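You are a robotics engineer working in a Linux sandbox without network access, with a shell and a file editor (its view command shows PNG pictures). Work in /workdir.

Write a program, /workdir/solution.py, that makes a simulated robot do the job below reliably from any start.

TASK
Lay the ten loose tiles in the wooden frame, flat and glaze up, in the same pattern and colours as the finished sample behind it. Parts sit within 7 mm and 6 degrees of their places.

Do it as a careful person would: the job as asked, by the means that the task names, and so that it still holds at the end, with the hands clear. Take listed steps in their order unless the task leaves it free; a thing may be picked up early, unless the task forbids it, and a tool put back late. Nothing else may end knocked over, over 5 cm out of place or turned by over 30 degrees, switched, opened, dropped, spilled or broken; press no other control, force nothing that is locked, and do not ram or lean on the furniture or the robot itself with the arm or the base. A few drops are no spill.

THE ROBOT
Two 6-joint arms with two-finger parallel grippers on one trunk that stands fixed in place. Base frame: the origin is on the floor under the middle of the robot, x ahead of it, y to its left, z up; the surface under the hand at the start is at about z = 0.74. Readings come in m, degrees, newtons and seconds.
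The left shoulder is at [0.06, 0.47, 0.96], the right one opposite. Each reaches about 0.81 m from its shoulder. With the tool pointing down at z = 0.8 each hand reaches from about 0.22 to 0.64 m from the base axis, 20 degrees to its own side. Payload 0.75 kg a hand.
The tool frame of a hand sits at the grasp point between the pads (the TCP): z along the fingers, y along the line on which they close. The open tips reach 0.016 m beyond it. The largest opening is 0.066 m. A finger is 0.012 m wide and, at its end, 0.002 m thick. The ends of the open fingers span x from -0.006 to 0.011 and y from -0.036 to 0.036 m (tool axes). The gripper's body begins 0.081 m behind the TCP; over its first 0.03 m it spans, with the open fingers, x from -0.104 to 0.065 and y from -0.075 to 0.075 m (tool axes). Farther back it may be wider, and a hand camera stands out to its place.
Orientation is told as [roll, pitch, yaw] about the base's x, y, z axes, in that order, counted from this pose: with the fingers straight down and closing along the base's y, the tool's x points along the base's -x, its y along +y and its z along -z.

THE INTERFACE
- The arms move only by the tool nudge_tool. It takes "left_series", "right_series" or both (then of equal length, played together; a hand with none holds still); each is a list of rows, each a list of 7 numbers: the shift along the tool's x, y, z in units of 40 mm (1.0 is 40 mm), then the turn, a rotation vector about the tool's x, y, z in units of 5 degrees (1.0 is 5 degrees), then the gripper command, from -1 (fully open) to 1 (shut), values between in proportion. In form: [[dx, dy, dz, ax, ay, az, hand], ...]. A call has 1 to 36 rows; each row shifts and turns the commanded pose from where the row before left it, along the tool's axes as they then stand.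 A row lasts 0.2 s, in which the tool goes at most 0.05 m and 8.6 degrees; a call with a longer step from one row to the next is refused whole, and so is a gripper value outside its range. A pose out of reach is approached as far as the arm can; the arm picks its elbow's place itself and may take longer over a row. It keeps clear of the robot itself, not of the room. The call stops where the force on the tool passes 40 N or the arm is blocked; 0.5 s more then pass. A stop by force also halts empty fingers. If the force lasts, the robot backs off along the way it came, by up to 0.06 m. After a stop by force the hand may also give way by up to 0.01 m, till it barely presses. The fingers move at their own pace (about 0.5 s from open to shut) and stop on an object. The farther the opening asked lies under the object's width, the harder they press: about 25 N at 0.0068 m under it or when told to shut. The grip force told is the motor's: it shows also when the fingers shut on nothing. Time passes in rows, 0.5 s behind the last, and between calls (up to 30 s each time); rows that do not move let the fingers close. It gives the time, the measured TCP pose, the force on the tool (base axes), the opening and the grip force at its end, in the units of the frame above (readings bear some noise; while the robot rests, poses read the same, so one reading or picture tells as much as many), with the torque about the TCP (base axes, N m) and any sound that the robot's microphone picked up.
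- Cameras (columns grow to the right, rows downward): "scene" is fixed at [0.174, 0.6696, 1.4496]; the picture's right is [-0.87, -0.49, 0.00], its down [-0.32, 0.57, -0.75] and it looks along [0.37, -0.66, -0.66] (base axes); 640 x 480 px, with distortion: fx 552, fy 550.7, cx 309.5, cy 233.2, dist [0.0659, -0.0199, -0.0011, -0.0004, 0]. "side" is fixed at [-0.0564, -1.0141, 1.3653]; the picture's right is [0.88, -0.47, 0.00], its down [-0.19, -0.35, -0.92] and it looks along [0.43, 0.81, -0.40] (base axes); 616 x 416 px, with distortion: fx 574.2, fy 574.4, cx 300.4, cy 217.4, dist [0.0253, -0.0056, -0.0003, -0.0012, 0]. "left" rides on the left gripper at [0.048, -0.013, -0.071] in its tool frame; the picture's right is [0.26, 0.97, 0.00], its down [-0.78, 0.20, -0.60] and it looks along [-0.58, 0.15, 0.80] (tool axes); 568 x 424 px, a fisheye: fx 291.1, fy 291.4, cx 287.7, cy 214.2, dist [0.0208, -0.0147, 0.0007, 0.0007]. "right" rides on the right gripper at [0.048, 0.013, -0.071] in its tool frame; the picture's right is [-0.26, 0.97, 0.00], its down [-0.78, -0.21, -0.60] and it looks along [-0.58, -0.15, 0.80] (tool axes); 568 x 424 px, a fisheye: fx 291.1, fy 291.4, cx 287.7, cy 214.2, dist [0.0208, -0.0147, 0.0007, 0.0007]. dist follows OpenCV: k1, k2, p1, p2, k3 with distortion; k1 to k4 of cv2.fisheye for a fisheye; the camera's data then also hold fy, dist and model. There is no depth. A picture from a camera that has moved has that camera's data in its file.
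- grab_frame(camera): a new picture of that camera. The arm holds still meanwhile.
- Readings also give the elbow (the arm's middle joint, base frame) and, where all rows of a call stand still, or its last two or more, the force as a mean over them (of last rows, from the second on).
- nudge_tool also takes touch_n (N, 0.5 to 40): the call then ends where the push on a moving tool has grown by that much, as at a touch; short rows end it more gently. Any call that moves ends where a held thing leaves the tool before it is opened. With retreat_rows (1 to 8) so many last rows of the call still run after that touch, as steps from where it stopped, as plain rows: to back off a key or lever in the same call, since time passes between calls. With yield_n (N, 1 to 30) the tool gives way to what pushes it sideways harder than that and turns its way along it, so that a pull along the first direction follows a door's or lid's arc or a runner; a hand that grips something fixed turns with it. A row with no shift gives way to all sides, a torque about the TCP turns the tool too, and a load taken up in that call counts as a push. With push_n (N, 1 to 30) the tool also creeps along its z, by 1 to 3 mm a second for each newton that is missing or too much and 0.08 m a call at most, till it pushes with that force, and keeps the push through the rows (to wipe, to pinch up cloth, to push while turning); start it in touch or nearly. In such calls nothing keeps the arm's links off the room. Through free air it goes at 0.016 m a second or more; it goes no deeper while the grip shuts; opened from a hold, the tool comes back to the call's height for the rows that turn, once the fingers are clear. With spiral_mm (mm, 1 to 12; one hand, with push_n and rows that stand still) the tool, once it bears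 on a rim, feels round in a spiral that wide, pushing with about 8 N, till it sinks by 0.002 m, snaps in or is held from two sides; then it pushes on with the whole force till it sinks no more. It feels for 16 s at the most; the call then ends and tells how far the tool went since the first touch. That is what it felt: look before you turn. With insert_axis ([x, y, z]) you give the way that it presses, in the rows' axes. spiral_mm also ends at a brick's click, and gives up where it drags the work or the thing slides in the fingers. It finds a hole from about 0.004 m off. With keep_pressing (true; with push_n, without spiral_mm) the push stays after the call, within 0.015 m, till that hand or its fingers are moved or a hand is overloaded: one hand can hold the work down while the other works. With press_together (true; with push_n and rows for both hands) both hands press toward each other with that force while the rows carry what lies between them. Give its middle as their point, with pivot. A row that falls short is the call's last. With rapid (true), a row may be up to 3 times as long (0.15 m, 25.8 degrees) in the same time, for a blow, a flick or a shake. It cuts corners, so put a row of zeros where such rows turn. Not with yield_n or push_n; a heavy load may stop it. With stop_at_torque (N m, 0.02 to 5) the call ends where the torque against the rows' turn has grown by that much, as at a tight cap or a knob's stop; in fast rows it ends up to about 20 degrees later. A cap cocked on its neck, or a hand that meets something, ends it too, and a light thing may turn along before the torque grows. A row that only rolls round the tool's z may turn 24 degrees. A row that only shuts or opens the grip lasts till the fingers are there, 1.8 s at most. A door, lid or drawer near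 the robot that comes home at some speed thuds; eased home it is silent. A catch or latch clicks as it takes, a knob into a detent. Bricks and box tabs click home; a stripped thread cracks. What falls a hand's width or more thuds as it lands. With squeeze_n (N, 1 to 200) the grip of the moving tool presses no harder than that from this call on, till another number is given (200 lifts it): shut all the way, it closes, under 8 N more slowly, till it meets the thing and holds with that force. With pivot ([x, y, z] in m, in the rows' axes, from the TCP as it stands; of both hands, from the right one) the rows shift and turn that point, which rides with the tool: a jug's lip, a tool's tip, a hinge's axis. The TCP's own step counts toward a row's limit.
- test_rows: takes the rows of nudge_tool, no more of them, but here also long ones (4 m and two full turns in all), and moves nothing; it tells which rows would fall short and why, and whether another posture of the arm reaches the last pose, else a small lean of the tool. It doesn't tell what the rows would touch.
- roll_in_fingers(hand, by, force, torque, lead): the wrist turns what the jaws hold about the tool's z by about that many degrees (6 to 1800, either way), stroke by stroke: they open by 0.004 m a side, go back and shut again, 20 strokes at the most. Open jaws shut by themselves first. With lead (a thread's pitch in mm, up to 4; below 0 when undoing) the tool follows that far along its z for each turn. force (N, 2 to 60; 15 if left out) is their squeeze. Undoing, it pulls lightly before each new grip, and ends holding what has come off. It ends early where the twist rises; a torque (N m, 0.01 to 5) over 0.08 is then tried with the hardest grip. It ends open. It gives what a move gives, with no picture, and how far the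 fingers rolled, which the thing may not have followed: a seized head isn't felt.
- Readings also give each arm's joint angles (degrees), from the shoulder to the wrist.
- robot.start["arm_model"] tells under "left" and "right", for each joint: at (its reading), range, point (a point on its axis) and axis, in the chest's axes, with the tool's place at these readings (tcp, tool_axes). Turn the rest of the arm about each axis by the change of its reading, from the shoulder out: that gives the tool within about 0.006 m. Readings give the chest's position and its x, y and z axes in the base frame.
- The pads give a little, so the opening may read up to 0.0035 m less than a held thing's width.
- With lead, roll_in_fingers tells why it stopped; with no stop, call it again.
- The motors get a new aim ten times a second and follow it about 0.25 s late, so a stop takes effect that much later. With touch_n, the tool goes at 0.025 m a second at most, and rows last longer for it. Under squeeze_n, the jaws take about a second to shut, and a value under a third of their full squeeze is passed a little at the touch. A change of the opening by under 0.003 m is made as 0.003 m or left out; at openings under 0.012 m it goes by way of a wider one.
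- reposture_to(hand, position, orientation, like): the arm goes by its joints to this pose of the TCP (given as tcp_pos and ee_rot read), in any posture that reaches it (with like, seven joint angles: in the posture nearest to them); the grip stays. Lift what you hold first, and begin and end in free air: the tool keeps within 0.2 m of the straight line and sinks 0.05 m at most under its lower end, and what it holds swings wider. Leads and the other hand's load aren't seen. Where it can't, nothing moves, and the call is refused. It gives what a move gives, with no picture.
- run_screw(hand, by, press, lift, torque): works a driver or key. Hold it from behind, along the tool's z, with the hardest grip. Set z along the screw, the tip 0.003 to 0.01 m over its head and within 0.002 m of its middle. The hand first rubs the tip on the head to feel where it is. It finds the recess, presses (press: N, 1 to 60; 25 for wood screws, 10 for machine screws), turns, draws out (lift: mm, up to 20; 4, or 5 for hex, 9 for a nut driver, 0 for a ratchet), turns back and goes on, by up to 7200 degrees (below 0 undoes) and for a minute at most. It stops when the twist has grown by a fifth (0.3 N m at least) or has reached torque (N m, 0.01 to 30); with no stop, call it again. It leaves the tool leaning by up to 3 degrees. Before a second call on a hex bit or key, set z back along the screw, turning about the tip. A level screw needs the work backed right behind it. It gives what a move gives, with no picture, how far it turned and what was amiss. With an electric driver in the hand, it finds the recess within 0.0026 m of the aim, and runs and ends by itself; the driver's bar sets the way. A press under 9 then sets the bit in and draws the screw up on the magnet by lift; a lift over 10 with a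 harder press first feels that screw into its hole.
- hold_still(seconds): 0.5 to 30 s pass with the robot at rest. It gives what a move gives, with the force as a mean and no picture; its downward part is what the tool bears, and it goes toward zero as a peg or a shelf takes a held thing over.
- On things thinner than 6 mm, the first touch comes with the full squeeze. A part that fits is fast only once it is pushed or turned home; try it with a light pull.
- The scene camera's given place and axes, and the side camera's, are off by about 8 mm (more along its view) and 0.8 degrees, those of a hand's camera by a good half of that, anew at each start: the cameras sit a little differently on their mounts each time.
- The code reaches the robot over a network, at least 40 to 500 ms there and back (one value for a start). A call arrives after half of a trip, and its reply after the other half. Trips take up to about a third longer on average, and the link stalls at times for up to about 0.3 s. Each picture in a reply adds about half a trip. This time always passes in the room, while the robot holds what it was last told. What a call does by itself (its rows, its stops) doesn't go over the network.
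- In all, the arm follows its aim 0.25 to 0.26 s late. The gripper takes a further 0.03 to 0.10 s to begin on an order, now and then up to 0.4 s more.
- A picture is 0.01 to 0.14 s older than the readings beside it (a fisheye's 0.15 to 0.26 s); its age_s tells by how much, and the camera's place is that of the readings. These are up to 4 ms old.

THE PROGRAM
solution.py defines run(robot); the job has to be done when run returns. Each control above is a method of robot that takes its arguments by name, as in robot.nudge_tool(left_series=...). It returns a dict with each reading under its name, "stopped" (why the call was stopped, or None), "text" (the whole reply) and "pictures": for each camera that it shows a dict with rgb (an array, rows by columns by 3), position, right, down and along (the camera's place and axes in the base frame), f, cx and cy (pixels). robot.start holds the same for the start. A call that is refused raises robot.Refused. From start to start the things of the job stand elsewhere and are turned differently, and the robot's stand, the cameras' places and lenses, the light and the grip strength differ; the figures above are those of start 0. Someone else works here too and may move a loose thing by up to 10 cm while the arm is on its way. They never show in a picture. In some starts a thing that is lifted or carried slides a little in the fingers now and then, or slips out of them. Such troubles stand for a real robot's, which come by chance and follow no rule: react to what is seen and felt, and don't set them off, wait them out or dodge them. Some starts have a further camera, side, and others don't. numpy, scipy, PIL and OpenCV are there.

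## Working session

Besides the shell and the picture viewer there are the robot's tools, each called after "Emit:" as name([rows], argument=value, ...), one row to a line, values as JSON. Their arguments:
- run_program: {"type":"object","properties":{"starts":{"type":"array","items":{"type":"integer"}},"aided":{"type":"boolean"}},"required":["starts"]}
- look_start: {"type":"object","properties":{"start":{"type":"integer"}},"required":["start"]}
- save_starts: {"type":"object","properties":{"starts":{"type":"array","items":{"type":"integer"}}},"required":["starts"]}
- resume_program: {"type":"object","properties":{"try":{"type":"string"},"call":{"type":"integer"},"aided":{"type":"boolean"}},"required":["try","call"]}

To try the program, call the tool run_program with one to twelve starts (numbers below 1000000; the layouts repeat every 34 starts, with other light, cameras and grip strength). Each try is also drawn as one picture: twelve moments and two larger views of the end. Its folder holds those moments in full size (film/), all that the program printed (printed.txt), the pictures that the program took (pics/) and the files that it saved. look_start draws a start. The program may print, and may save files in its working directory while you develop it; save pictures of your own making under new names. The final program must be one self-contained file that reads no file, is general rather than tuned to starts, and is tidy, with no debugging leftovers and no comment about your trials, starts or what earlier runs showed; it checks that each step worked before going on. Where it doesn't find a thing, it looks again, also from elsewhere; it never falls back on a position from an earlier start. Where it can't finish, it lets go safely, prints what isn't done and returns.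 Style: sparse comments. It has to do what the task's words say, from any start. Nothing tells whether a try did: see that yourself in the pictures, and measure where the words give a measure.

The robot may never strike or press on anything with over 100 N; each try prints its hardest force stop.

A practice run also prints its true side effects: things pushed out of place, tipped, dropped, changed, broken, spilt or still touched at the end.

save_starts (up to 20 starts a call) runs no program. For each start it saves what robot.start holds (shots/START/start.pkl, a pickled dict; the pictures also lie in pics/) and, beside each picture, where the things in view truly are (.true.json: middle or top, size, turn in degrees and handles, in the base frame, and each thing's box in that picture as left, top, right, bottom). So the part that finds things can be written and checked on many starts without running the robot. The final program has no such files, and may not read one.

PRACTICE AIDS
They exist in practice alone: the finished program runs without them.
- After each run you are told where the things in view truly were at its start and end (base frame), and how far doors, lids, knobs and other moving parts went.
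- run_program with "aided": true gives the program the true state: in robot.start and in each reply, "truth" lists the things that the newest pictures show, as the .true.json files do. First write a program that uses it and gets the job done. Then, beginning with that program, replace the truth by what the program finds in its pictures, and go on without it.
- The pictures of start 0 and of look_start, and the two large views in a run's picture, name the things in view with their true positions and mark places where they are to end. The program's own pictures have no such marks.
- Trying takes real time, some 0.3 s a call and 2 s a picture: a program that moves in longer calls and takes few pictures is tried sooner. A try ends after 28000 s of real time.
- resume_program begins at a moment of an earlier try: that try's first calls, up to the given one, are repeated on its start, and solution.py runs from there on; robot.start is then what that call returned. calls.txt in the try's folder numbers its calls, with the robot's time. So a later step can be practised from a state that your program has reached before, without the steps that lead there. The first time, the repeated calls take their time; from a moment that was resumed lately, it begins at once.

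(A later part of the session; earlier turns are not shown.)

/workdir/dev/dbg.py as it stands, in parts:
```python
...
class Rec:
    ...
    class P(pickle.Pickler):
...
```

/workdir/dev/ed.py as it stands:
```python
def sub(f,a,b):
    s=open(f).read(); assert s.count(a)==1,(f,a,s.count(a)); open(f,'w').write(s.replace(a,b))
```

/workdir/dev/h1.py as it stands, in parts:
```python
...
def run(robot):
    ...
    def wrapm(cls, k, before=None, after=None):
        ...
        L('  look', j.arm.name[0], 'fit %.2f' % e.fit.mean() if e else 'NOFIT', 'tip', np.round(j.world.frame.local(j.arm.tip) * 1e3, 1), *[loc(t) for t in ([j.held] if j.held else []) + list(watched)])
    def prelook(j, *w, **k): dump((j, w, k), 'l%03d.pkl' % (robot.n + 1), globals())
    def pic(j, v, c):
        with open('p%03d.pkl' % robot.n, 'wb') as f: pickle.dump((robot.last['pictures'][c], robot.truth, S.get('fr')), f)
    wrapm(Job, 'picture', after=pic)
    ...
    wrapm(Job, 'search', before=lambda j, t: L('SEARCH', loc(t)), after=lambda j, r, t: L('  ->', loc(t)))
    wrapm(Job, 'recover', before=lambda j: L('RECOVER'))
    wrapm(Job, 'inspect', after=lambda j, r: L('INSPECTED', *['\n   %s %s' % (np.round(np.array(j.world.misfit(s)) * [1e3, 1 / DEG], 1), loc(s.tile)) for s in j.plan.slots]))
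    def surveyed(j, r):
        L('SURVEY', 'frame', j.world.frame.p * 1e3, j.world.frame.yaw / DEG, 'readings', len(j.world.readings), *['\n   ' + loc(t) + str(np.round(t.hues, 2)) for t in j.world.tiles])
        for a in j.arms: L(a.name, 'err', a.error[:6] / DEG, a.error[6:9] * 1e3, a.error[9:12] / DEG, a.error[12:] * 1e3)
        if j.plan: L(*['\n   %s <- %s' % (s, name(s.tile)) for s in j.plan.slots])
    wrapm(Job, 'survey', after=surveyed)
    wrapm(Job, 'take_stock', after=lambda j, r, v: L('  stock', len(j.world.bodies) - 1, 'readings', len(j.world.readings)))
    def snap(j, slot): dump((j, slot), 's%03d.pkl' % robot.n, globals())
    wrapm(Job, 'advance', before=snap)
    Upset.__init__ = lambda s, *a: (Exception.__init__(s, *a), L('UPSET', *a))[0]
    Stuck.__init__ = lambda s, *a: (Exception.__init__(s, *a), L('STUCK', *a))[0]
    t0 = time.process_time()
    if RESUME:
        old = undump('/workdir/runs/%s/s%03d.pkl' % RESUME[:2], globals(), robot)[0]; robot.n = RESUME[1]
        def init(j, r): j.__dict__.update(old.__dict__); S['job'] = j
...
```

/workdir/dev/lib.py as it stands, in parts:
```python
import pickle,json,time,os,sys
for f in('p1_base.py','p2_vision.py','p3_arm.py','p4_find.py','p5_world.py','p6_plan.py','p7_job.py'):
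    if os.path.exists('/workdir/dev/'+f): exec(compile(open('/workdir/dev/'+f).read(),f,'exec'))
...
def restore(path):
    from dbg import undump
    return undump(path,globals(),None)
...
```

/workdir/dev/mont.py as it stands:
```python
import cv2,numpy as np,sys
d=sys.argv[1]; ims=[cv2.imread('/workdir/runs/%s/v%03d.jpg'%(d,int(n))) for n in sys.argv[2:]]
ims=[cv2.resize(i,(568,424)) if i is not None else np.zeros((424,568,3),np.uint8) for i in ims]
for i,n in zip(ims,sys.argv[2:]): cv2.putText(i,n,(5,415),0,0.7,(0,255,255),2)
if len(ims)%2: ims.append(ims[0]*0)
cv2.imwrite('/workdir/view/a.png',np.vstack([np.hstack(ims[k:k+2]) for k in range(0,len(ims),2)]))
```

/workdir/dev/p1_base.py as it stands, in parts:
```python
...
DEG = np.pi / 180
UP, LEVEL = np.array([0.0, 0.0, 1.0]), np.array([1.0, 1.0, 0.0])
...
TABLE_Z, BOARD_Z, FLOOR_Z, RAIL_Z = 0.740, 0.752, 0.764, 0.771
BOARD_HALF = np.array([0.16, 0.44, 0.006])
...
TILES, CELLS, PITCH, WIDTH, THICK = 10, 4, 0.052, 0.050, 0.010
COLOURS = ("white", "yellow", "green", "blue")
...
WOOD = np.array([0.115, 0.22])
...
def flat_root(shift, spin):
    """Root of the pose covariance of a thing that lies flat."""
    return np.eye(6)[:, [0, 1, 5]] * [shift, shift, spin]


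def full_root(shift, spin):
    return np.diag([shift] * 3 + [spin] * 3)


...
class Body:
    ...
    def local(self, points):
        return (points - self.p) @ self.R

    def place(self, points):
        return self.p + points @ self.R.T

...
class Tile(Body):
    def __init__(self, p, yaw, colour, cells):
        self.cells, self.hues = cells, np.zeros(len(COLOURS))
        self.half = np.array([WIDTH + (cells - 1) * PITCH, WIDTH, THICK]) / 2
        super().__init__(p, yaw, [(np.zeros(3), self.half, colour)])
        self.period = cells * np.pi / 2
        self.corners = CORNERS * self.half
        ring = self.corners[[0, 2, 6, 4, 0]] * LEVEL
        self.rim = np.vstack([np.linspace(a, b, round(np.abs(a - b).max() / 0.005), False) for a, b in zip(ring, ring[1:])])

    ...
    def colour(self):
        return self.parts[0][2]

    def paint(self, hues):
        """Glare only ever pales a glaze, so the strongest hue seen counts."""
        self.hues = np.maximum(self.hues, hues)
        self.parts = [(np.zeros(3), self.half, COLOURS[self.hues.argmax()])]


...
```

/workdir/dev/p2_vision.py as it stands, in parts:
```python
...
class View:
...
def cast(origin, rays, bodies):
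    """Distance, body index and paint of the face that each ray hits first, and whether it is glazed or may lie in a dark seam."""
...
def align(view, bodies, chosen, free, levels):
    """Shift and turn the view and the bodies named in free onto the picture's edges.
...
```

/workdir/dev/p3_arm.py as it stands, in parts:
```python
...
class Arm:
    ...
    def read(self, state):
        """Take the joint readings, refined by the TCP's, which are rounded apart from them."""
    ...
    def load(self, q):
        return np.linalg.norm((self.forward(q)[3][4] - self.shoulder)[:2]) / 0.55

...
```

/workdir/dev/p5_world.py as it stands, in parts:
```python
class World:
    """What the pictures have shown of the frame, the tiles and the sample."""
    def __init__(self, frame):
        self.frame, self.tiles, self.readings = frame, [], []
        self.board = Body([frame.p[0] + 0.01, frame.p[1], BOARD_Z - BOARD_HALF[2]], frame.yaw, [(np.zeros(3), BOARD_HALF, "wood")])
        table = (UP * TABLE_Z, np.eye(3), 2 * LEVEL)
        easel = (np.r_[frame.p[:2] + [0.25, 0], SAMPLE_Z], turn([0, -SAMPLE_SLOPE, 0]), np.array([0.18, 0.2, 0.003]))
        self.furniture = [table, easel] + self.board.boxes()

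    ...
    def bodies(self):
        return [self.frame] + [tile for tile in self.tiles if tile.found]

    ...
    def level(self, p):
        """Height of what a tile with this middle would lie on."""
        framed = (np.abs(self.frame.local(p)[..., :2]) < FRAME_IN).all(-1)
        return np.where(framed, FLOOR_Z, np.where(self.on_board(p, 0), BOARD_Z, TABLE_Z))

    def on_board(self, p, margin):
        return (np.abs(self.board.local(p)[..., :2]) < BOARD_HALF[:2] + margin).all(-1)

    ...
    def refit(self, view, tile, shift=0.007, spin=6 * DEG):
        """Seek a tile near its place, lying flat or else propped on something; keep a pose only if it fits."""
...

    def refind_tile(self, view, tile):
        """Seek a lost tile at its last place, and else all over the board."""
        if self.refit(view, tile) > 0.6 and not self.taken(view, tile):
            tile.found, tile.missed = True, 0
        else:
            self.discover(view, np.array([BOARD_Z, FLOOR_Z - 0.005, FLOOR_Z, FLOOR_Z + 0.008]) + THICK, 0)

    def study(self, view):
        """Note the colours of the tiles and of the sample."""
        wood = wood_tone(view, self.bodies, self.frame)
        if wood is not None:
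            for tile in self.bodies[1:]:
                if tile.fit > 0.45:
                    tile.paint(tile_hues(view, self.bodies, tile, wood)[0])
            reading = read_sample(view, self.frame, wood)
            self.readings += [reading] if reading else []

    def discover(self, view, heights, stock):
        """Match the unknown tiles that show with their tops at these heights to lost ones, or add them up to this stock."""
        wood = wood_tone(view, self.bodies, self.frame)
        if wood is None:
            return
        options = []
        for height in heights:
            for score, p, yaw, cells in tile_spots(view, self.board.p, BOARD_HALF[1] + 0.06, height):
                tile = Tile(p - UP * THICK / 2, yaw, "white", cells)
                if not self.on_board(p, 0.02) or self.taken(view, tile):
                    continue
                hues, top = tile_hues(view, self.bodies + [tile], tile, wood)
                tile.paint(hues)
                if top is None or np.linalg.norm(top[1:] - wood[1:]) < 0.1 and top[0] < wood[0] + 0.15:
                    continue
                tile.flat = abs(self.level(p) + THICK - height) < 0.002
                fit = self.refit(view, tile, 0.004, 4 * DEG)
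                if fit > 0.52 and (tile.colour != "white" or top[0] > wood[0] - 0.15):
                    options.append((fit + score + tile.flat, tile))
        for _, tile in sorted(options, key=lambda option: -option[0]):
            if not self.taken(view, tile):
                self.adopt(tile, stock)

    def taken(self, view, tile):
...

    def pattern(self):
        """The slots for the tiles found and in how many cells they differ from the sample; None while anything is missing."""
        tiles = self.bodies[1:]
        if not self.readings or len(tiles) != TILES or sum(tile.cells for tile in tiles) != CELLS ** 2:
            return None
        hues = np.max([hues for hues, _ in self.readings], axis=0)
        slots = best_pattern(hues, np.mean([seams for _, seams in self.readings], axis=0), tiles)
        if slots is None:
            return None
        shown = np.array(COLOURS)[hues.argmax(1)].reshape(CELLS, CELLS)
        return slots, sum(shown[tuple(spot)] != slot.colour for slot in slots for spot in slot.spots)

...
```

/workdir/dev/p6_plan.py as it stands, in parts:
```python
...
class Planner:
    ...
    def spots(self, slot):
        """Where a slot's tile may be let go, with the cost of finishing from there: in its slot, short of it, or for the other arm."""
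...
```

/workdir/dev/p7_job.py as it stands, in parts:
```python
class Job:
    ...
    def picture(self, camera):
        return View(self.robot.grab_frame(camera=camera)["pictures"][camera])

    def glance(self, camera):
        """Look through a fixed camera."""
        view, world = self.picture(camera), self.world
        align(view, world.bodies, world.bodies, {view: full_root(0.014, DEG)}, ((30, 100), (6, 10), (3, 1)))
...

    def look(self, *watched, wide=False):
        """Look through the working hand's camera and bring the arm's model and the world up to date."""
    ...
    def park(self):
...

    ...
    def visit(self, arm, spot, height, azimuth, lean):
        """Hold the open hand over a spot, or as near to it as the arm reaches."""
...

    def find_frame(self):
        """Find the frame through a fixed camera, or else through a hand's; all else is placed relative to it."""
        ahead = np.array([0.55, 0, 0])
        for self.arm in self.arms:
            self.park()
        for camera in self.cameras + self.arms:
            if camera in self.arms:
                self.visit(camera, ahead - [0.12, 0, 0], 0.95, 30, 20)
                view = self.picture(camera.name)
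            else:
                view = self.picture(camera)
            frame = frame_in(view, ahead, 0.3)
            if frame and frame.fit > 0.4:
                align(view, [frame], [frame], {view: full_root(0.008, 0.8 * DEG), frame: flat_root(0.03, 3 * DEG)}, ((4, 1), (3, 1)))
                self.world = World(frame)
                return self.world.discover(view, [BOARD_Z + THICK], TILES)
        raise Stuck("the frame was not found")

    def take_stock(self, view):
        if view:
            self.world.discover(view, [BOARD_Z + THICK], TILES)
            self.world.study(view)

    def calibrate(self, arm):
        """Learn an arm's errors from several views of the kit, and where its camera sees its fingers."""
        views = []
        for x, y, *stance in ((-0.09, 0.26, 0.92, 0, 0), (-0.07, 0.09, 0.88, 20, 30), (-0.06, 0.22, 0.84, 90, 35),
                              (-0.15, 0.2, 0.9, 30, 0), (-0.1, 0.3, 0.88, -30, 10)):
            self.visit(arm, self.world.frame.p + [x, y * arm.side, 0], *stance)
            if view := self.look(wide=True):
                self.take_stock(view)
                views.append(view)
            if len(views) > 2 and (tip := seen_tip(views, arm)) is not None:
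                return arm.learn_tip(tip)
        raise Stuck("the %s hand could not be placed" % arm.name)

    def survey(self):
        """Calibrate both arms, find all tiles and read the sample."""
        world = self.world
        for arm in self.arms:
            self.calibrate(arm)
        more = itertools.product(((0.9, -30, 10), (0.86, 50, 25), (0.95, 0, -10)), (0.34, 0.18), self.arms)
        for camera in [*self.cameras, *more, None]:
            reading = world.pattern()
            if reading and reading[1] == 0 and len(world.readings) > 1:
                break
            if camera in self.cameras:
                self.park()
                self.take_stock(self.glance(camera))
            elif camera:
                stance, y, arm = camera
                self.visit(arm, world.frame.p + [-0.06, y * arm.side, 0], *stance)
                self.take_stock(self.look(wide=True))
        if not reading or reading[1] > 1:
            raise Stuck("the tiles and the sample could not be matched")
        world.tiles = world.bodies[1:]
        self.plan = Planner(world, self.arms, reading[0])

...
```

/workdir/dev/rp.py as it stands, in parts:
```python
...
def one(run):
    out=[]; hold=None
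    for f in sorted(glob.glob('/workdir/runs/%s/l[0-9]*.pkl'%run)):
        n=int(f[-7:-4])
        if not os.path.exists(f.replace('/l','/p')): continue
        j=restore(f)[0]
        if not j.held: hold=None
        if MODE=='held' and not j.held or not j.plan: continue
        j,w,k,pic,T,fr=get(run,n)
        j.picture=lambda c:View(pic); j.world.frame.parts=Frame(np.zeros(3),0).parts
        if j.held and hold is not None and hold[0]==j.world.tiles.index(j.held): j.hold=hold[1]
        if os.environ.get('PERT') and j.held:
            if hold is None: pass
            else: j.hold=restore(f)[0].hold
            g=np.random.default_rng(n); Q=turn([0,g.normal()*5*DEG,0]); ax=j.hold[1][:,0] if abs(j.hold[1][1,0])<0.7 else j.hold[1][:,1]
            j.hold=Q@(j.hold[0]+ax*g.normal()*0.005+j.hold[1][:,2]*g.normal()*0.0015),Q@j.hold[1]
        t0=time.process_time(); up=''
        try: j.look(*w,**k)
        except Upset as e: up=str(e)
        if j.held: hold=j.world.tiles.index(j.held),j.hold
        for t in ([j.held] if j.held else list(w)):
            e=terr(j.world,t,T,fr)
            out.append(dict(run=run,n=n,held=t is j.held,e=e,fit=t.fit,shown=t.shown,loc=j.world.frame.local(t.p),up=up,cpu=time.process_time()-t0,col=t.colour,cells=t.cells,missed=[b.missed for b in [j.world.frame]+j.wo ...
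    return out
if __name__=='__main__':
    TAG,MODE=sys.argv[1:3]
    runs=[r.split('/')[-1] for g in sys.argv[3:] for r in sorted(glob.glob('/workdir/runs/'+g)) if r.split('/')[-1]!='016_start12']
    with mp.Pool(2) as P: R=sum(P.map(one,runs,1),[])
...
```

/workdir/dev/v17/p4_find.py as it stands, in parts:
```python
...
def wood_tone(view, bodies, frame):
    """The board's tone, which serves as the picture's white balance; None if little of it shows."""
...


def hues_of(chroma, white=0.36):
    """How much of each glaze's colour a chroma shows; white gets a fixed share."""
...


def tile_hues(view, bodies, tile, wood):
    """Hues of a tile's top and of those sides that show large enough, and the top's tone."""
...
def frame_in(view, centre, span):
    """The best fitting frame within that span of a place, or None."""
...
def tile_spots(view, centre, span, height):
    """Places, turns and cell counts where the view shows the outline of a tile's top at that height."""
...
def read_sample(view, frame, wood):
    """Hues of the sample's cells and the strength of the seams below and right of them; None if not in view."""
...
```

```bash
cd /workdir/dev; cut -c1-200 ../runs/020_start30/log.txt; sed -n 110,179p p4_find.py; python3 mont.py 020_start30 6 8 14 16
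```

```text
[8 15s]   look l fit 0.73 tip [-91.5, 270.7, 163.0]
[8 15s]   stock 9 readings 0
[10 19s]   look l fit 0.79 tip [-74.2, 94.6, 110.7]
[10 19s]   stock 9 readings 1
[12 25s]   look l fit 0.82 tip [-59.1, 222.5, 73.1]
[12 25s]   stock 10 readings 1
[15 34s]   look r fit 0.77 tip [-86.8, -252.7, 155.6]
[15 34s]   stock 10 readings 1
[17 38s]   look r fit 0.81 tip [-73.0, -88.8, 109.5]
[17 38s]   stock 10 readings 2
[19 44s]   look r fit 0.82 tip [-58.6, -224.8, 78.3]
[19 44s]   stock 10 readings 2
[21 49s]   stock 10 readings 3
[22 49s]   stock 10 readings 3
[24 54s]   look l fit 0.76 tip [-62.7, 345.0, 136.9]
[24 54s]   stock 10 readings 3
[27 62s]   look r fit 0.74 tip [-62.0, -341.9, 135.7]
[27 62s]   stock 10 readings 3
[30 71s]   look l fit 0.70 tip [-57.6, 180.8, 132.4]
[30 71s]   stock 10 readings 3
[33 81s]   look r fit 0.81 tip [-61.6, -182.6, 137.0]
[33 81s]   stock 10 readings 3
[36 90s]   look l fit 0.80 tip [-58.5, 341.0, 97.9]
[36 90s]   stock 10 readings 4
[39 98s]   look r fit 0.76 tip [-63.0, -337.8, 94.5]
[39 98s]   stock 10 readings 5
[42 108s]   look l fit 0.79 tip [-59.6, 177.1, 95.9]
[42 108s]   stock 10 readings 6
[45 118s]   look r fit 0.72 tip [-63.2, -181.1, 93.7]
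[45 118s]   stock 10 readings 7
[48 127s]   look l fit 0.76 tip [-58.1, 340.1, 184.6]
[48 127s]   stock 10 readings 7
[51 135s]   look r fit 0.75 tip [-62.0, -337.7, 185.8]
[51 135s]   stock 10 readings 7
[54 144s]   look l fit 0.74 tip [-79.1, 197.3, 184.9]
[54 144s]   stock 10 readings 7
[57 153s]   look r fit 0.70 tip [-60.4, -178.8, 186.7]
[57 153s]   stock 10 readings 7
[57 153s] STUCK the tiles and the sample could not be matched
[57 153s] SURVEY frame [548.1, -30.9, 764.0] 0.29 readings 7 
   B1#0(50.5,-352.6,-7.0 y3.0 t0.0 fit0.92/2) true+(-0.5,2.6,0.0 y0.0 t0)[0.36 0.   0.   1.  ] 
   Y1#1(51.1,352.9,-7.0 y-4.1 t0.0 fit0.00/0) true+(-1.1,-2.9,0.0 y0.1 t0)[0.36 1.   0.   0.  ] 
   W2#2(-80.5,-236.6,-7.0 y94.0 t0.0 fit0.93/20) true+(0.5,1.6,0.0 y0.0 t0)[0.36 0.12 0.   0.  ] 
   W2#3(5.3,-236.6,-7.0 y88.0 t0.0 fit0.66/18) true+(-0.3,1.6,0.0 y-0.0 t0)[0.36 0.08 0.   0.  ] 
   Y1#4(-44.8,-352.9,-7.0 y84.2 t0.0 fit0.40/15) true+(-0.2,2.9,0.0 y-0.2 t0)[0.36 1.   0.   0.  ] 
   W2#5(91.1,236.7,-7.0 y86.8 t0.0 fit0.00/0) true+(-1.1,-1.7,0.0 y0.2 t0)[0.36 0.07 0.   0.  ] 
   B1#6(-44.7,352.9,-7.0 y4.8 t0.0 fit0.00/0) true+(-0.3,-2.9,0.0 y0.2 t0)[0.36 0.05 0.   1.  ] 
   G2#7(-80.3,236.7,-7.0 y92.6 t0.0 fit0.00/0) true+(0.3,-1.7,0.0 y0.4 t0)[0.36 0.   1.   0.  ] 
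   G1#8(5.8,262.2,-7.0 y-0.8 t0.0 fit0.00/0) true+(44.2,87.8,0.0 y-3.2 t0)[0.36 0.07 1.   0.  ] 
   G1#9(5.0,210.4,-7.0 y89.2 t0.0 fit0.00/0) true+(45.0,139.6,0.0 y-3.2 t0)[0.36 0.22 1.   0.  ]
[57 153s] left err [-0.88, 0.64, -0.4, 1.71, 1.85, -1.05] [2.56, 0.62, -8.11] [0.12, 0.17, 0.01] [7.03, 10.09, 6.85]
[57 153s] right err [2.49, 0.56, -0.38, -6.62, -0.44, 2.53] [4.69, 6.26, 3.05] [0.17, -0.27, -0.07] [3.52, 9.52, 4.61]
[58 158s] END cpu 17.59
def read_sample(view, frame, wood):
    """Hues of the sample's cells and the strength of the seams below and right of them; None if not in view."""
    def spread(u, v, yaw):
        return (u[..., None] * np.array([np.cos(SAMPLE_SLOPE), 0, np.sin(SAMPLE_SLOPE)])
                + v[..., None] * np.array([0.0, 1.0, 0.0])) @ about_z(yaw).T

    tones = tone(cv2.GaussianBlur(view.rgb, (0, 0), 0.7))
    steep = np.sqrt(sum((cv2.Sobel(tones, -1, *d) ** 2).sum(2) for d in ((1, 0), (0, 1))))
    steep = cv2.GaussianBlur(np.tanh(steep / 0.3) * (1 - view.hidden), (0, 0), 1)
    middles = ((CELLS - 1) / 2 - np.arange(CELLS)) * PITCH
    lines, runs = (CELLS / 2 - np.arange(CELLS + 1)) * PITCH, (middles[:, None] + [-0.012, 0.012]).ravel()
    on, off = (np.vstack([grid(a, runs), grid(runs, a)]) for a in (lines, middles))
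    weights = np.r_[np.full(len(on), 1 / len(on)), np.full(len(off), -1 / len(off))]
    centre, yaw = np.r_[frame.p[:2] + [0.25, 0], SAMPLE_Z], 0
    for shifts, spins in ((grid(np.arange(-0.08, 0.081, 0.006), np.arange(-0.15, 0.151, 0.004)), np.arange(-12, 13, 4)),
                          (grid(*[np.arange(-0.006, 0.007, 0.0015)] * 2), np.arange(-3, 3.1, 1))):
        centres, turns = centre + np.c_[shifts, np.zeros(len(shifts))], yaw + spins * DEG
        scores = np.array([sample(steep, view.pixels(centres[:, None] + spread(*np.vstack([on, off]).T, a))) @ weights
                           for a in turns])
        i, j = np.unravel_index(scores.argmax(), scores.shape)
        centre, yaw = centres[j], turns[i]
    cells = grid(middles, middles)[:, None] + grid(*[np.linspace(-0.016, 0.016, 4)] * 2)
    cells = centre + spread(cells[..., 0], cells[..., 1], yaw)
    if scores.max() < 0.46 or view.shows(cells.reshape(-1, 3)).mean() < 0.97:
        return None
    chroma = sample(tones, view.pixels(cells))[..., 1:] - wood[1:] + WOOD
    seams = [[sample(steep, view.pixels(centre + spread(*(grid(middles, middles) + side).T, yaw))[None])[0]
              for side in sides] for sides in ([(-PITCH / 2, d) for d in (-0.015, 0, 0.015)],
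                                               [(d, -PITCH / 2) for d in (-0.015, 0, 0.015)])]
    return np.median(hues_of(chroma, 0.22), axis=1), np.median(seams, axis=1)


def best_pattern(hues, seams, tiles):
    """The slots for these tiles that agree best with the sample's hues and seams, or None."""
    @functools.cache
    def fill(free, stock):
        if not free:
            return 0, ()
        cell, best = free[0], (-np.inf, ())
        shapes = [((cell,), 0), ((cell, cell + CELLS), seams[0][cell])]
        shapes += [((cell, cell + 1), seams[1][cell])] if (cell + 1) % CELLS else []
        for (cells, seam), (count, colour) in itertools.product(shapes, set(stock)):
            if len(cells) == count and set(cells) <= set(free):
                i = stock.index((count, colour))
                score, rest = fill(tuple(c for c in free if c not in cells), stock[:i] + stock[i + 1:])
                best = max(best, (score + hues[cells, COLOURS.index(colour)].sum() - seam, ((cells, colour), *rest)))
        return best

    score, parts = fill(tuple(range(CELLS ** 2)), tuple(sorted((tile.cells, tile.colour) for tile in tiles)))
    return [Slot(*part) for part in parts] if np.isfinite(score) else None


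def seen_tip(views, arm):
    """Where a hand's camera sees TIP between the open fingers, in its own axes; None if they do not stand out."""
    view, ends = views[-1], []
    view.p, view.R = arm.mount
    brightest = np.max([other.rgb.max(2) for other in views], axis=0)
    for side in (-1, 1):
        corner = view.pixels(TIP + [0, side * arm.gap / 2, 0]).astype(int) - 55
        patch = brightest[corner[1]:corner[1] + 110, corner[0]:corner[0] + 110]
        patch = cv2.resize(patch, None, fx=4, fy=4, interpolation=cv2.INTER_CUBIC)
        limit = np.mean(np.percentile(patch, (5, 5, 75)))
        dark = cv2.morphologyEx((patch < limit).astype(np.uint8), cv2.MORPH_OPEN, np.ones((5, 5), np.uint8))
        _, labels, stats, _ = cv2.connectedComponentsWithStats(dark)
        finger = np.argwhere(labels == 1 + stats[1:, cv2.CC_STAT_AREA].argmax())[:, ::-1]
        ends.append((finger[(finger @ [0.6 * side, 1]).argmin()] + 0.5) / 4 - 0.5 + corner)
    rays = view.rays(ends)
    ranges, residue = np.linalg.lstsq(np.c_[-rays[0], rays[1]], [0, arm.gap, 0], rcond=None)[:2]
    tip = ranges @ rays / 2
    return tip @ view.R if residue[0] < 0.002 ** 2 and np.linalg.norm(view.p + tip - TIP) < 0.02 else None[ WARN:0@0.009] global loadsave.cpp:275 findDecoder imread_('/workdir/runs/020_start30/v006.jpg'): can't open/read file: check file path/integrity
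[ WARN:0@0.012] global loadsave.cpp:275 findDecoder imread_('/workdir/runs/020_start30/v014.jpg'): can't open/read file: check file path/integrity
[ WARN:0@0.012] global loadsave.cpp:275 findDecoder imread_('/workdir/runs/020_start30/v016.jpg'): can't open/read file: check file path/integrity
```

View /workdir/view/a.png

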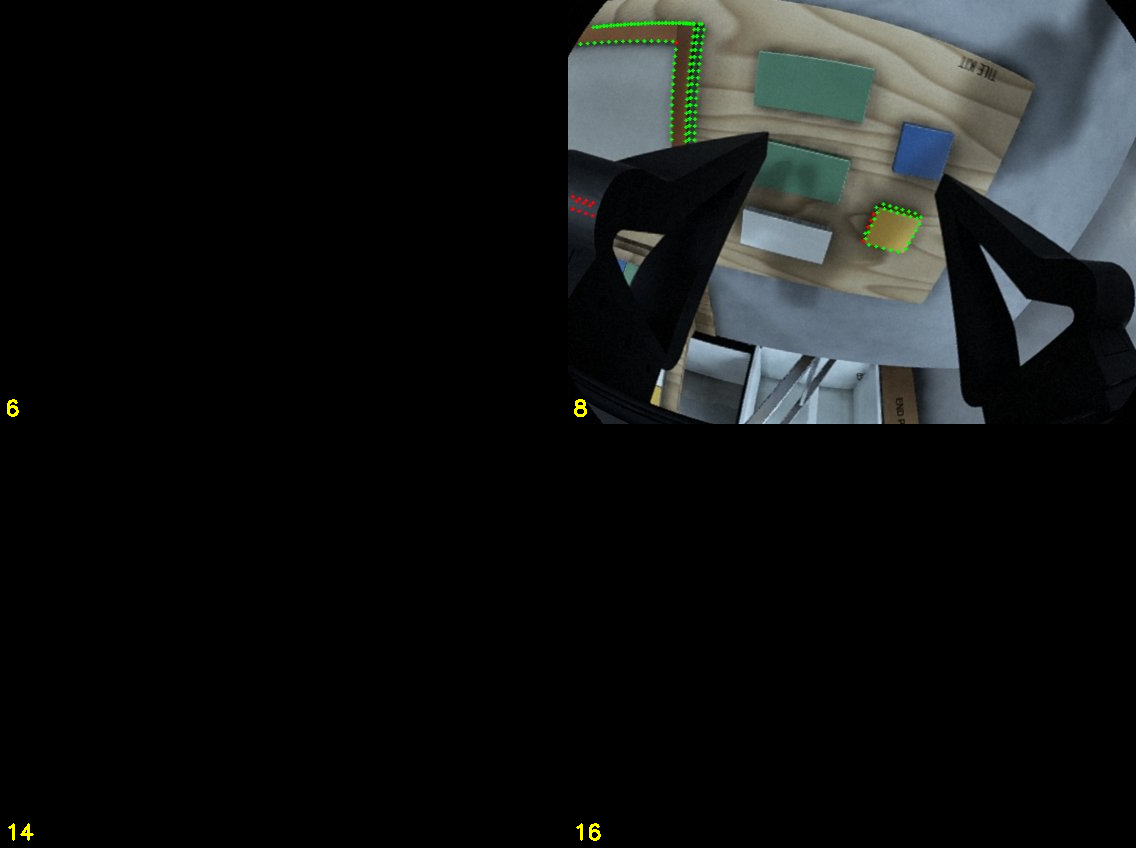

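```bash
cd /workdir/dev; cat > /tmp/e5.py <<'E'
import sys; sys.path.insert(0,'/workdir/dev')
from ed import sub
f='p5_world.py'
s=open(f).read()
a=s.index('    def refind_tile('); b=s.index('    def pattern(')
s=s[:a]+'''    def refind_tile(self, view, tile):
        """Seek a lost tile at its last place, and else all over the board."""
        if self.refit(view, tile) > 0.6 and not self.taken(view, tile):
            tile.found, tile.missed = True, 0
            return
        for seen in self.discover(view, np.array([BOARD_Z, FLOOR_Z - 0.005, FLOOR_Z, FLOOR_Z + 0.008]) + THICK):
            lost = [tile for tile in self.tiles if not tile.found and tile.cells == seen.cells and seen.colour in (tile.colour, "white")]
            if lost:
                min(lost, key=lambda tile: np.linalg.norm(tile.p - seen.p) + (tile.colour != seen.colour)).become(seen)

    def take_stock(self, view):
        """Let a view vote for the loose tiles that it shows, and note their colours and the sample's."""
        self.tiles = []
        for seen in self.discover(view, [BOARD_Z + THICK]):
            self.tiles.append(seen)
            same = next((tile for tile in self.sighted if tile.cells == seen.cells and np.linalg.norm(tile.p - seen.p) < 0.02), None)
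            if same is None:
                self.sighted.append(seen)
            else:
                same.votes += seen.votes
                same.become(same if same.found else seen)
                same.paint(seen.hues)
        self.tiles = []
        for tile in sorted(self.sighted, key=lambda tile: -tile.votes):
            if tile.found and len(self.tiles) < TILES and not self.overlaps(tile):
                self.tiles.append(tile)
        if (wood := wood_tone(view, self.bodies, self.frame)) is not None and (reading := read_sample(view, self.frame, wood)):
            self.readings.append(reading)

    def discover(self, view, heights):
        """Yield the unknown tiles that show with their tops at these heights, the clearest first."""
        wood, options = wood_tone(view, self.bodies, self.frame), []
        for height in heights if wood is not None else []:
            for score, p, yaw, cells in tile_spots(view, self.board.p, BOARD_HALF[1] + 0.06, height):
                tile = Tile(p - UP * THICK / 2, yaw, "white", cells)
                if not self.on_board(p, 0.02) or self.taken(view, tile):
                    continue
                top = tile_hues(view, self.bodies + [tile], tile, wood)[1]
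                if top is None or np.linalg.norm(top[1:] - wood[1:]) < 0.1 and top[0] < wood[0] + 0.15:
                    continue
                tile.paint(hues_of(top[1:] - wood[1:] + WOOD))
                tile.flat = abs(self.level(p) + THICK - height) < 0.002
                fit = self.refit(view, tile, 0.004, 4 * DEG)
                tile.paint(tile_hues(view, self.bodies + [tile], tile, wood)[0])
                if fit > 0.52 and (tile.colour != "white" or top[0] > wood[0] - 0.15):
                    tile.votes = fit + score - 0.8
                    options.append(tile)
        for tile in sorted(options, key=lambda tile: -tile.votes - tile.flat):
            if not self.taken(view, tile):
                yield tile

    def overlaps(self, tile):
        inner = tile.place(tile.rim * 0.6 + UP * 0.002)
        return any((np.abs(other.local(inner)) < other.half + UP * 0.002).all(1).any() for other in self.bodies[1:])

    def taken(self, view, tile):
        """Whether a known tile already fills this one's place, or accounts for it in the picture."""
        rays = tile.place(tile.rim * 0.6 + UP * 0.002) - view.p
        who = cast(view.p, rays / np.linalg.norm(rays, axis=1)[:, None], self.bodies)[1]
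        return self.overlaps(tile) or any(i and body.fit > 0.4 and (who == i).mean() > 0.7 for i, body in enumerate(self.bodies))

'''+s[b:]
open(f,'w').write(s)
sub(f,"self.frame, self.tiles, self.readings = frame, [], []","self.frame, self.tiles, self.sighted, self.readings = frame, [], [], []")
sub('p1_base.py',"self.cells, self.hues = cells, np.zeros(len(COLOURS))","self.cells, self.hues, self.votes = cells, np.zeros(len(COLOURS)), 0.0")
sub('p1_base.py','''    def paint(self, hues):''','''    def become(self, seen):
        self.p, self.R, self.flat, self.carrier, self.found, self.missed = seen.p, seen.R, seen.flat, seen.carrier, True, 0

    def paint(self, hues):''')
f='p7_job.py'
sub(f,"return self.world.discover(view, [BOARD_Z + THICK], TILES)","return self.world.take_stock(view)")
sub(f,'''    def take_stock(self, view):
        if view:
            self.world.discover(view, [BOARD_Z + THICK], TILES)
            self.world.study(view)

''','')
sub(f,'''                self.take_stock(view)
                views.append(view)''','''                self.world.take_stock(view)
                views.append(view)''')
sub(f,'''        for camera in [*self.cameras, *more, None]:
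            reading = world.pattern()
            if reading and reading[1] == 0 and len(world.readings) > 1:
                break
            if camera in self.cameras:
                self.park()
                self.take_stock(self.glance(camera))
            elif camera:
                stance, y, arm = camera
                self.visit(arm, world.frame.p + [-0.06, y * arm.side, 0], *stance)
                self.take_stock(self.look(wide=True))
        if not reading or reading[1] > 1:
''','''        for camera in [*self.cameras, *more]:
            if (reading := world.pattern()) and reading[1] == 0 and len(world.readings) > 1:
                break
            if camera in self.cameras:
                self.park()
                view = self.glance(camera)
            else:
                stance, y, arm = camera
                self.visit(arm, world.frame.p + [-0.06, y * arm.side, 0], *stance)
                view = self.look(wide=True)
            if view:
                world.take_stock(view)
        if not (reading := world.pattern()) or reading[1] > 1:
''')
sub('h1.py',"wrapm(Job, 'take_stock', after=lambda j, r, v: L('  stock', len(j.world.bodies) - 1, 'readings', len(j.world.readings)))","wrapm(World, 'take_stock', after=lambda w, r, v: L('  stock', len(w.bodies) - 1, 'of', len(w.sighted), 'readings', len(w.readings)))")
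E
python3 /tmp/e5.py; cat > sv.py <<'E'
"""replay surveys: sv.py RUNGLOB..."""
from rp import *
def sv(run):
    d='/workdir/runs/%s/'%run; ps=sorted(int(f[-7:-4]) for f in glob.glob(d+'p[0-9]*.pkl'))
    job=None; out=[]; t0=time.process_time()
    for n in ps:
        pic,T,fr=pickle.load(open(d+'p%03d.pkl'%n,'rb')); v=View(pic)
        if job is None:
            frame=frame_in(v,np.array([.55,0,0]),0.3); align(v,[frame],[frame],{v:full_root(0.008,0.8*DEG),frame:flat_root(0.03,3*DEG)},((4,1),(3,1)))
            job=restore(d+'l%03d.pkl'%ps[1])[0]; W=job.world=World(frame)
        elif os.path.exists(d+'l%03d.pkl'%n):
            j,w,k=restore(d+'l%03d.pkl'%n)
            if j.plan: break
            job.arm=a=job.arms[j.arms.index(j.arm)]; a.q=j.arm.q; a.doubt=a.doubt+np.diag(a.PLAY**2); job.picture=lambda c:v
            v=job.look(wide=True)
        else: job.picture=lambda c:v; v=job.glance('x')
        if v: W.take_stock(v)
        r=W.pattern(); out.append('%d/%d:%d%s'%(len(W.tiles),len(W.sighted),len(W.readings),'' if not r else '=%d'%r[1]))
    ok=r and sorted((s.spots[0].tolist(),s.cells,s.colour[0]) for s in r[0])==[([0,0],1,'y'),([0,1],2,'w'),([0,2],1,'b'),([0,3],1,'y'),([1,0],2,'w'),([1,2],2,'g'),([2,1],2,'g'),([2,3],2,'w'),([3,0],2,'g'),([3,2],1,'b')]
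    hm=min(np.sort(t.hues)[-1]-np.sort(t.hues)[-2] for t in W.tiles)
    return '%s %s %s hue %.2f minvote %.2f false %s cpu %.0f'%(run,'ok' if ok else 'BAD',' '.join(out),hm,min(t.votes for t in W.tiles),[round(float(t.votes),2) for t in W.sighted if t not in W.tiles],time.process_time()-t0)
if __name__=='__main__':
    runs=[r.split('/')[-1] for g in sys.argv[1:] for r in sorted(glob.glob('/workdir/runs/'+g)) if r.split('/')[-1]!='016_start12']
    with mp.Pool(2) as P:
        for l in P.imap(sv,runs): print(l)
E
time python3 sv.py '016_start*' '017_start*' '018_start*' '020_start*'
```

```text
016_start10 ok 10/10:1=3 10/11:1=2 10/11:2=0 10/12:2=0 10/12:2=0 10/12:3=0 10/12:3=0 hue 0.06 minvote 1.45 false [0.5, 0.56] cpu 7
016_start11 ok 10/10:1=0 10/10:1=0 10/10:2=0 10/11:2=0 10/11:2=0 10/11:3=0 10/11:3=0 hue 0.27 minvote 0.69 false [0.5] cpu 7
016_start13 ok 9/9:1 10/10:1=0 10/10:2=0 10/10:2=0 10/10:2=0 10/10:3=0 10/10:3=0 hue 0.22 minvote 0.79 false [] cpu 7
016_start2 ok 10/10:1=0 10/10:1=0 10/10:2=0 10/10:2=0 10/10:2=0 10/10:3=0 10/10:3=0 hue 0.25 minvote 1.47 false [] cpu 7
016_start24 ok 9/9:1 9/9:1 9/9:2 10/10:2=0 10/10:2=0 10/10:3=0 10/10:3=0 hue 0.27 minvote 0.89 false [] cpu 7
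016_start3 ok 10/10:1=0 10/10:1=0 10/10:2=0 10/11:2=0 10/11:2=0 10/11:3=0 10/12:3=0 hue 0.26 minvote 0.82 false [0.54, 0.42] cpu 7
016_start4 ok 9/9:1 9/9:1 9/9:2 9/9:2 10/10:2=2 10/10:3=2 10/10:3=2 10/10:4=2 10/10:4=0 hue 0.21 minvote 1.43 false [] cpu 9
016_start6 ok 9/9:1 9/9:1 9/9:2 9/9:2 10/10:2=0 10/10:3=0 10/10:3=0 10/10:4=0 10/10:5=0 10/10:5=0 10/10:5=0 10/10:5=0 10/10:5=0 10/10:6=0 10/10:7=0 hue 0.23 minvote 2.12 false [] cpu 16
016_start7 ok 10/10:0 10/10:0 10/10:1=3 10/10:1=3 10/10:1=1 10/10:2=1 10/10:2=1 10/10:2=1 10/10:3=1 10/10:3=1 10/10:3=1 10/10:3=1 10/10:3=1 10/10:4=1 10/10:5=0 hue 0.27 minvote 2.20 false [] cpu 16
016_start8 ok 10/10:1=0 10/10:1=0 10/10:2=0 10/10:2=0 10/10:2=0 10/10:3=0 10/10:3=0 hue 0.28 minvote 1.01 false [] cpu 7
016_start9 ok 8/8:1 8/9:1 8/9:2 9/10:2 9/10:2 9/10:3 9/10:3 9/10:4 9/10:5 9/10:5 9/10:5 9/10:5 9/10:5 9/10:6 10/11:7=0 hue 0.28 minvote 0.28 false [0.33] cpu 14
017_start12 ok 9/9:1 10/10:1=0 10/10:2=0 10/10:2=0 10/10:2=0 10/10:3=0 10/10:3=0 hue 0.26 minvote 1.31 false [] cpu 7
017_start15 ok 10/10:0 10/11:0 10/11:1=1 10/11:1=1 10/11:1=0 10/11:2=0 10/11:2=0 hue 0.25 minvote 1.39 false [0.32] cpu 8
017_start16 ok 10/10:1=0 10/10:1=0 10/10:2=0 10/10:2=0 10/10:2=0 10/10:3=0 10/10:3=0 hue 0.22 minvote 1.66 false [] cpu 7
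017_start17 ok 8/8:1 8/8:1 9/9:2 10/11:2=0 10/11:2=0 10/11:3=0 10/12:3=0 hue 0.28 minvote 1.14 false [0.44, 0.38] cpu 7
017_start18 ok 10/10:1=0 10/10:1=0 10/10:2=0 10/11:2=0 10/11:2=0 10/11:3=0 10/11:3=0 hue 0.23 minvote 1.45 false [0.48] cpu 7
017_start19 ok 9/9:1 10/10:1=0 10/10:2=0 10/11:2=0 10/11:2=0 10/11:3=0 10/11:3=0 hue 0.27 minvote 0.71 false [0.51] cpu 7
017_start20 ok 10/10:1=0 10/10:1=0 10/10:2=0 10/10:2=0 10/10:2=0 10/10:3=0 10/10:3=0 hue 0.27 minvote 1.51 false [] cpu 8
017_start21 BAD 8/8:1 9/9:1 10/10:2=2 10/10:2=2 10/10:2=2 10/10:3=2 10/10:3=2 10/10:4=2 10/10:5=2 10/10:5=2 hue 0.23 minvote 0.83 false [] cpu 10
017_start22 ok 10/10:1=0 10/10:1=0 10/10:2=0 10/10:2=0 10/10:2=0 10/10:3=0 10/10:3=0 hue 0.23 minvote 0.85 false [] cpu 7
017_start23 ok 10/10:1=0 10/10:1=0 10/10:2=0 10/11:2=0 10/11:2=0 10/11:3=0 10/11:3=0 hue 0.20 minvote 1.80 false [0.56] cpu 7
017_start25 ok 7/7:1 7/7:1 8/8:2 10/11:2=1 10/11:2=0 10/11:3=0 10/11:3=0 10/11:4=0 hue 0.27 minvote 1.63 false [0.57] cpu 8
017_start26 ok 8/8:1 9/9:1 10/10:2=0 10/10:2=0 10/10:2=0 10/10:3=0 10/11:3=0 hue 0.03 minvote 1.42 false [0.46] cpu 7
018_start27 ok 9/9:1 10/10:1=0 10/10:2=0 10/11:2=0 10/11:2=0 10/11:3=0 10/12:3=0 hue 0.29 minvote 0.77 false [0.36, 0.47] cpu 7
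018_start28 ok 9/9:1 10/10:1=0 10/10:2=0 10/11:2=0 10/11:2=0 10/11:3=0 10/11:3=0 hue 0.26 minvote 0.72 false [0.45] cpu 7
020_start29 ok 10/10:1=0 10/10:1=0 10/10:2=0 10/11:2=0 10/11:2=0 10/11:3=0 10/12:3=0 hue 0.26 minvote 1.48 false [0.29, 0.48] cpu 8multiprocessing.pool.RemoteTraceback: 
"""
Traceback (most recent call last):
  File "/workdir/dev/sv.py", line 9, in sv
    frame=frame_in(v,np.array([.55,0,0]),0.3); align(v,[frame],[frame],{v:full_root(0.008,0.8*DEG),frame:flat_root(0.03,3*DEG)},((4,1),(3,1)))
                                               ~~~~~^^^^^^^^^^^^^^^^^^^^^^^^^^^^^^^^^^^^^^^^^^^^^^^^^^^^^^^^^^^^^^^^^^^^^^^^^^^^^^^^^^^^^^^^^^
  File "p2_vision.py", line 204, in align
    found = Edges(view, bodies, chosen, reach)
  File "p2_vision.py", line 114, in __init__
    parts = [outline(body, view, (7 if view.fisheye else 3.5) * (1.5 if reach > 30 else 1)) for body in chosen]
             ~~~~~~~^^^^^^^^^^^^^^^^^^^^^^^^^^^^^^^^^^^^^^^^^^^^^^^^^^^^^^^^^^^^^^^^^^^^^^^
  File "p2_vision.py", line 88, in outline
    eye = (view.p - body.p) @ body.R
                    ^^^^^^
AttributeError: 'NoneType' object has no attribute 'p'
"""

The above exception was the direct cause of the following exception:

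Traceback (most recent call last):
  File "/workdir/dev/sv.py", line 25, in <module>
    for l in P.imap(sv,runs): print(l)
             ~~~~~~^^^^^^^^^
AttributeError: 'NoneType' object has no attribute 'p'

real	1m53.027s
user	3m30.680s
sys	0m9.368s
```

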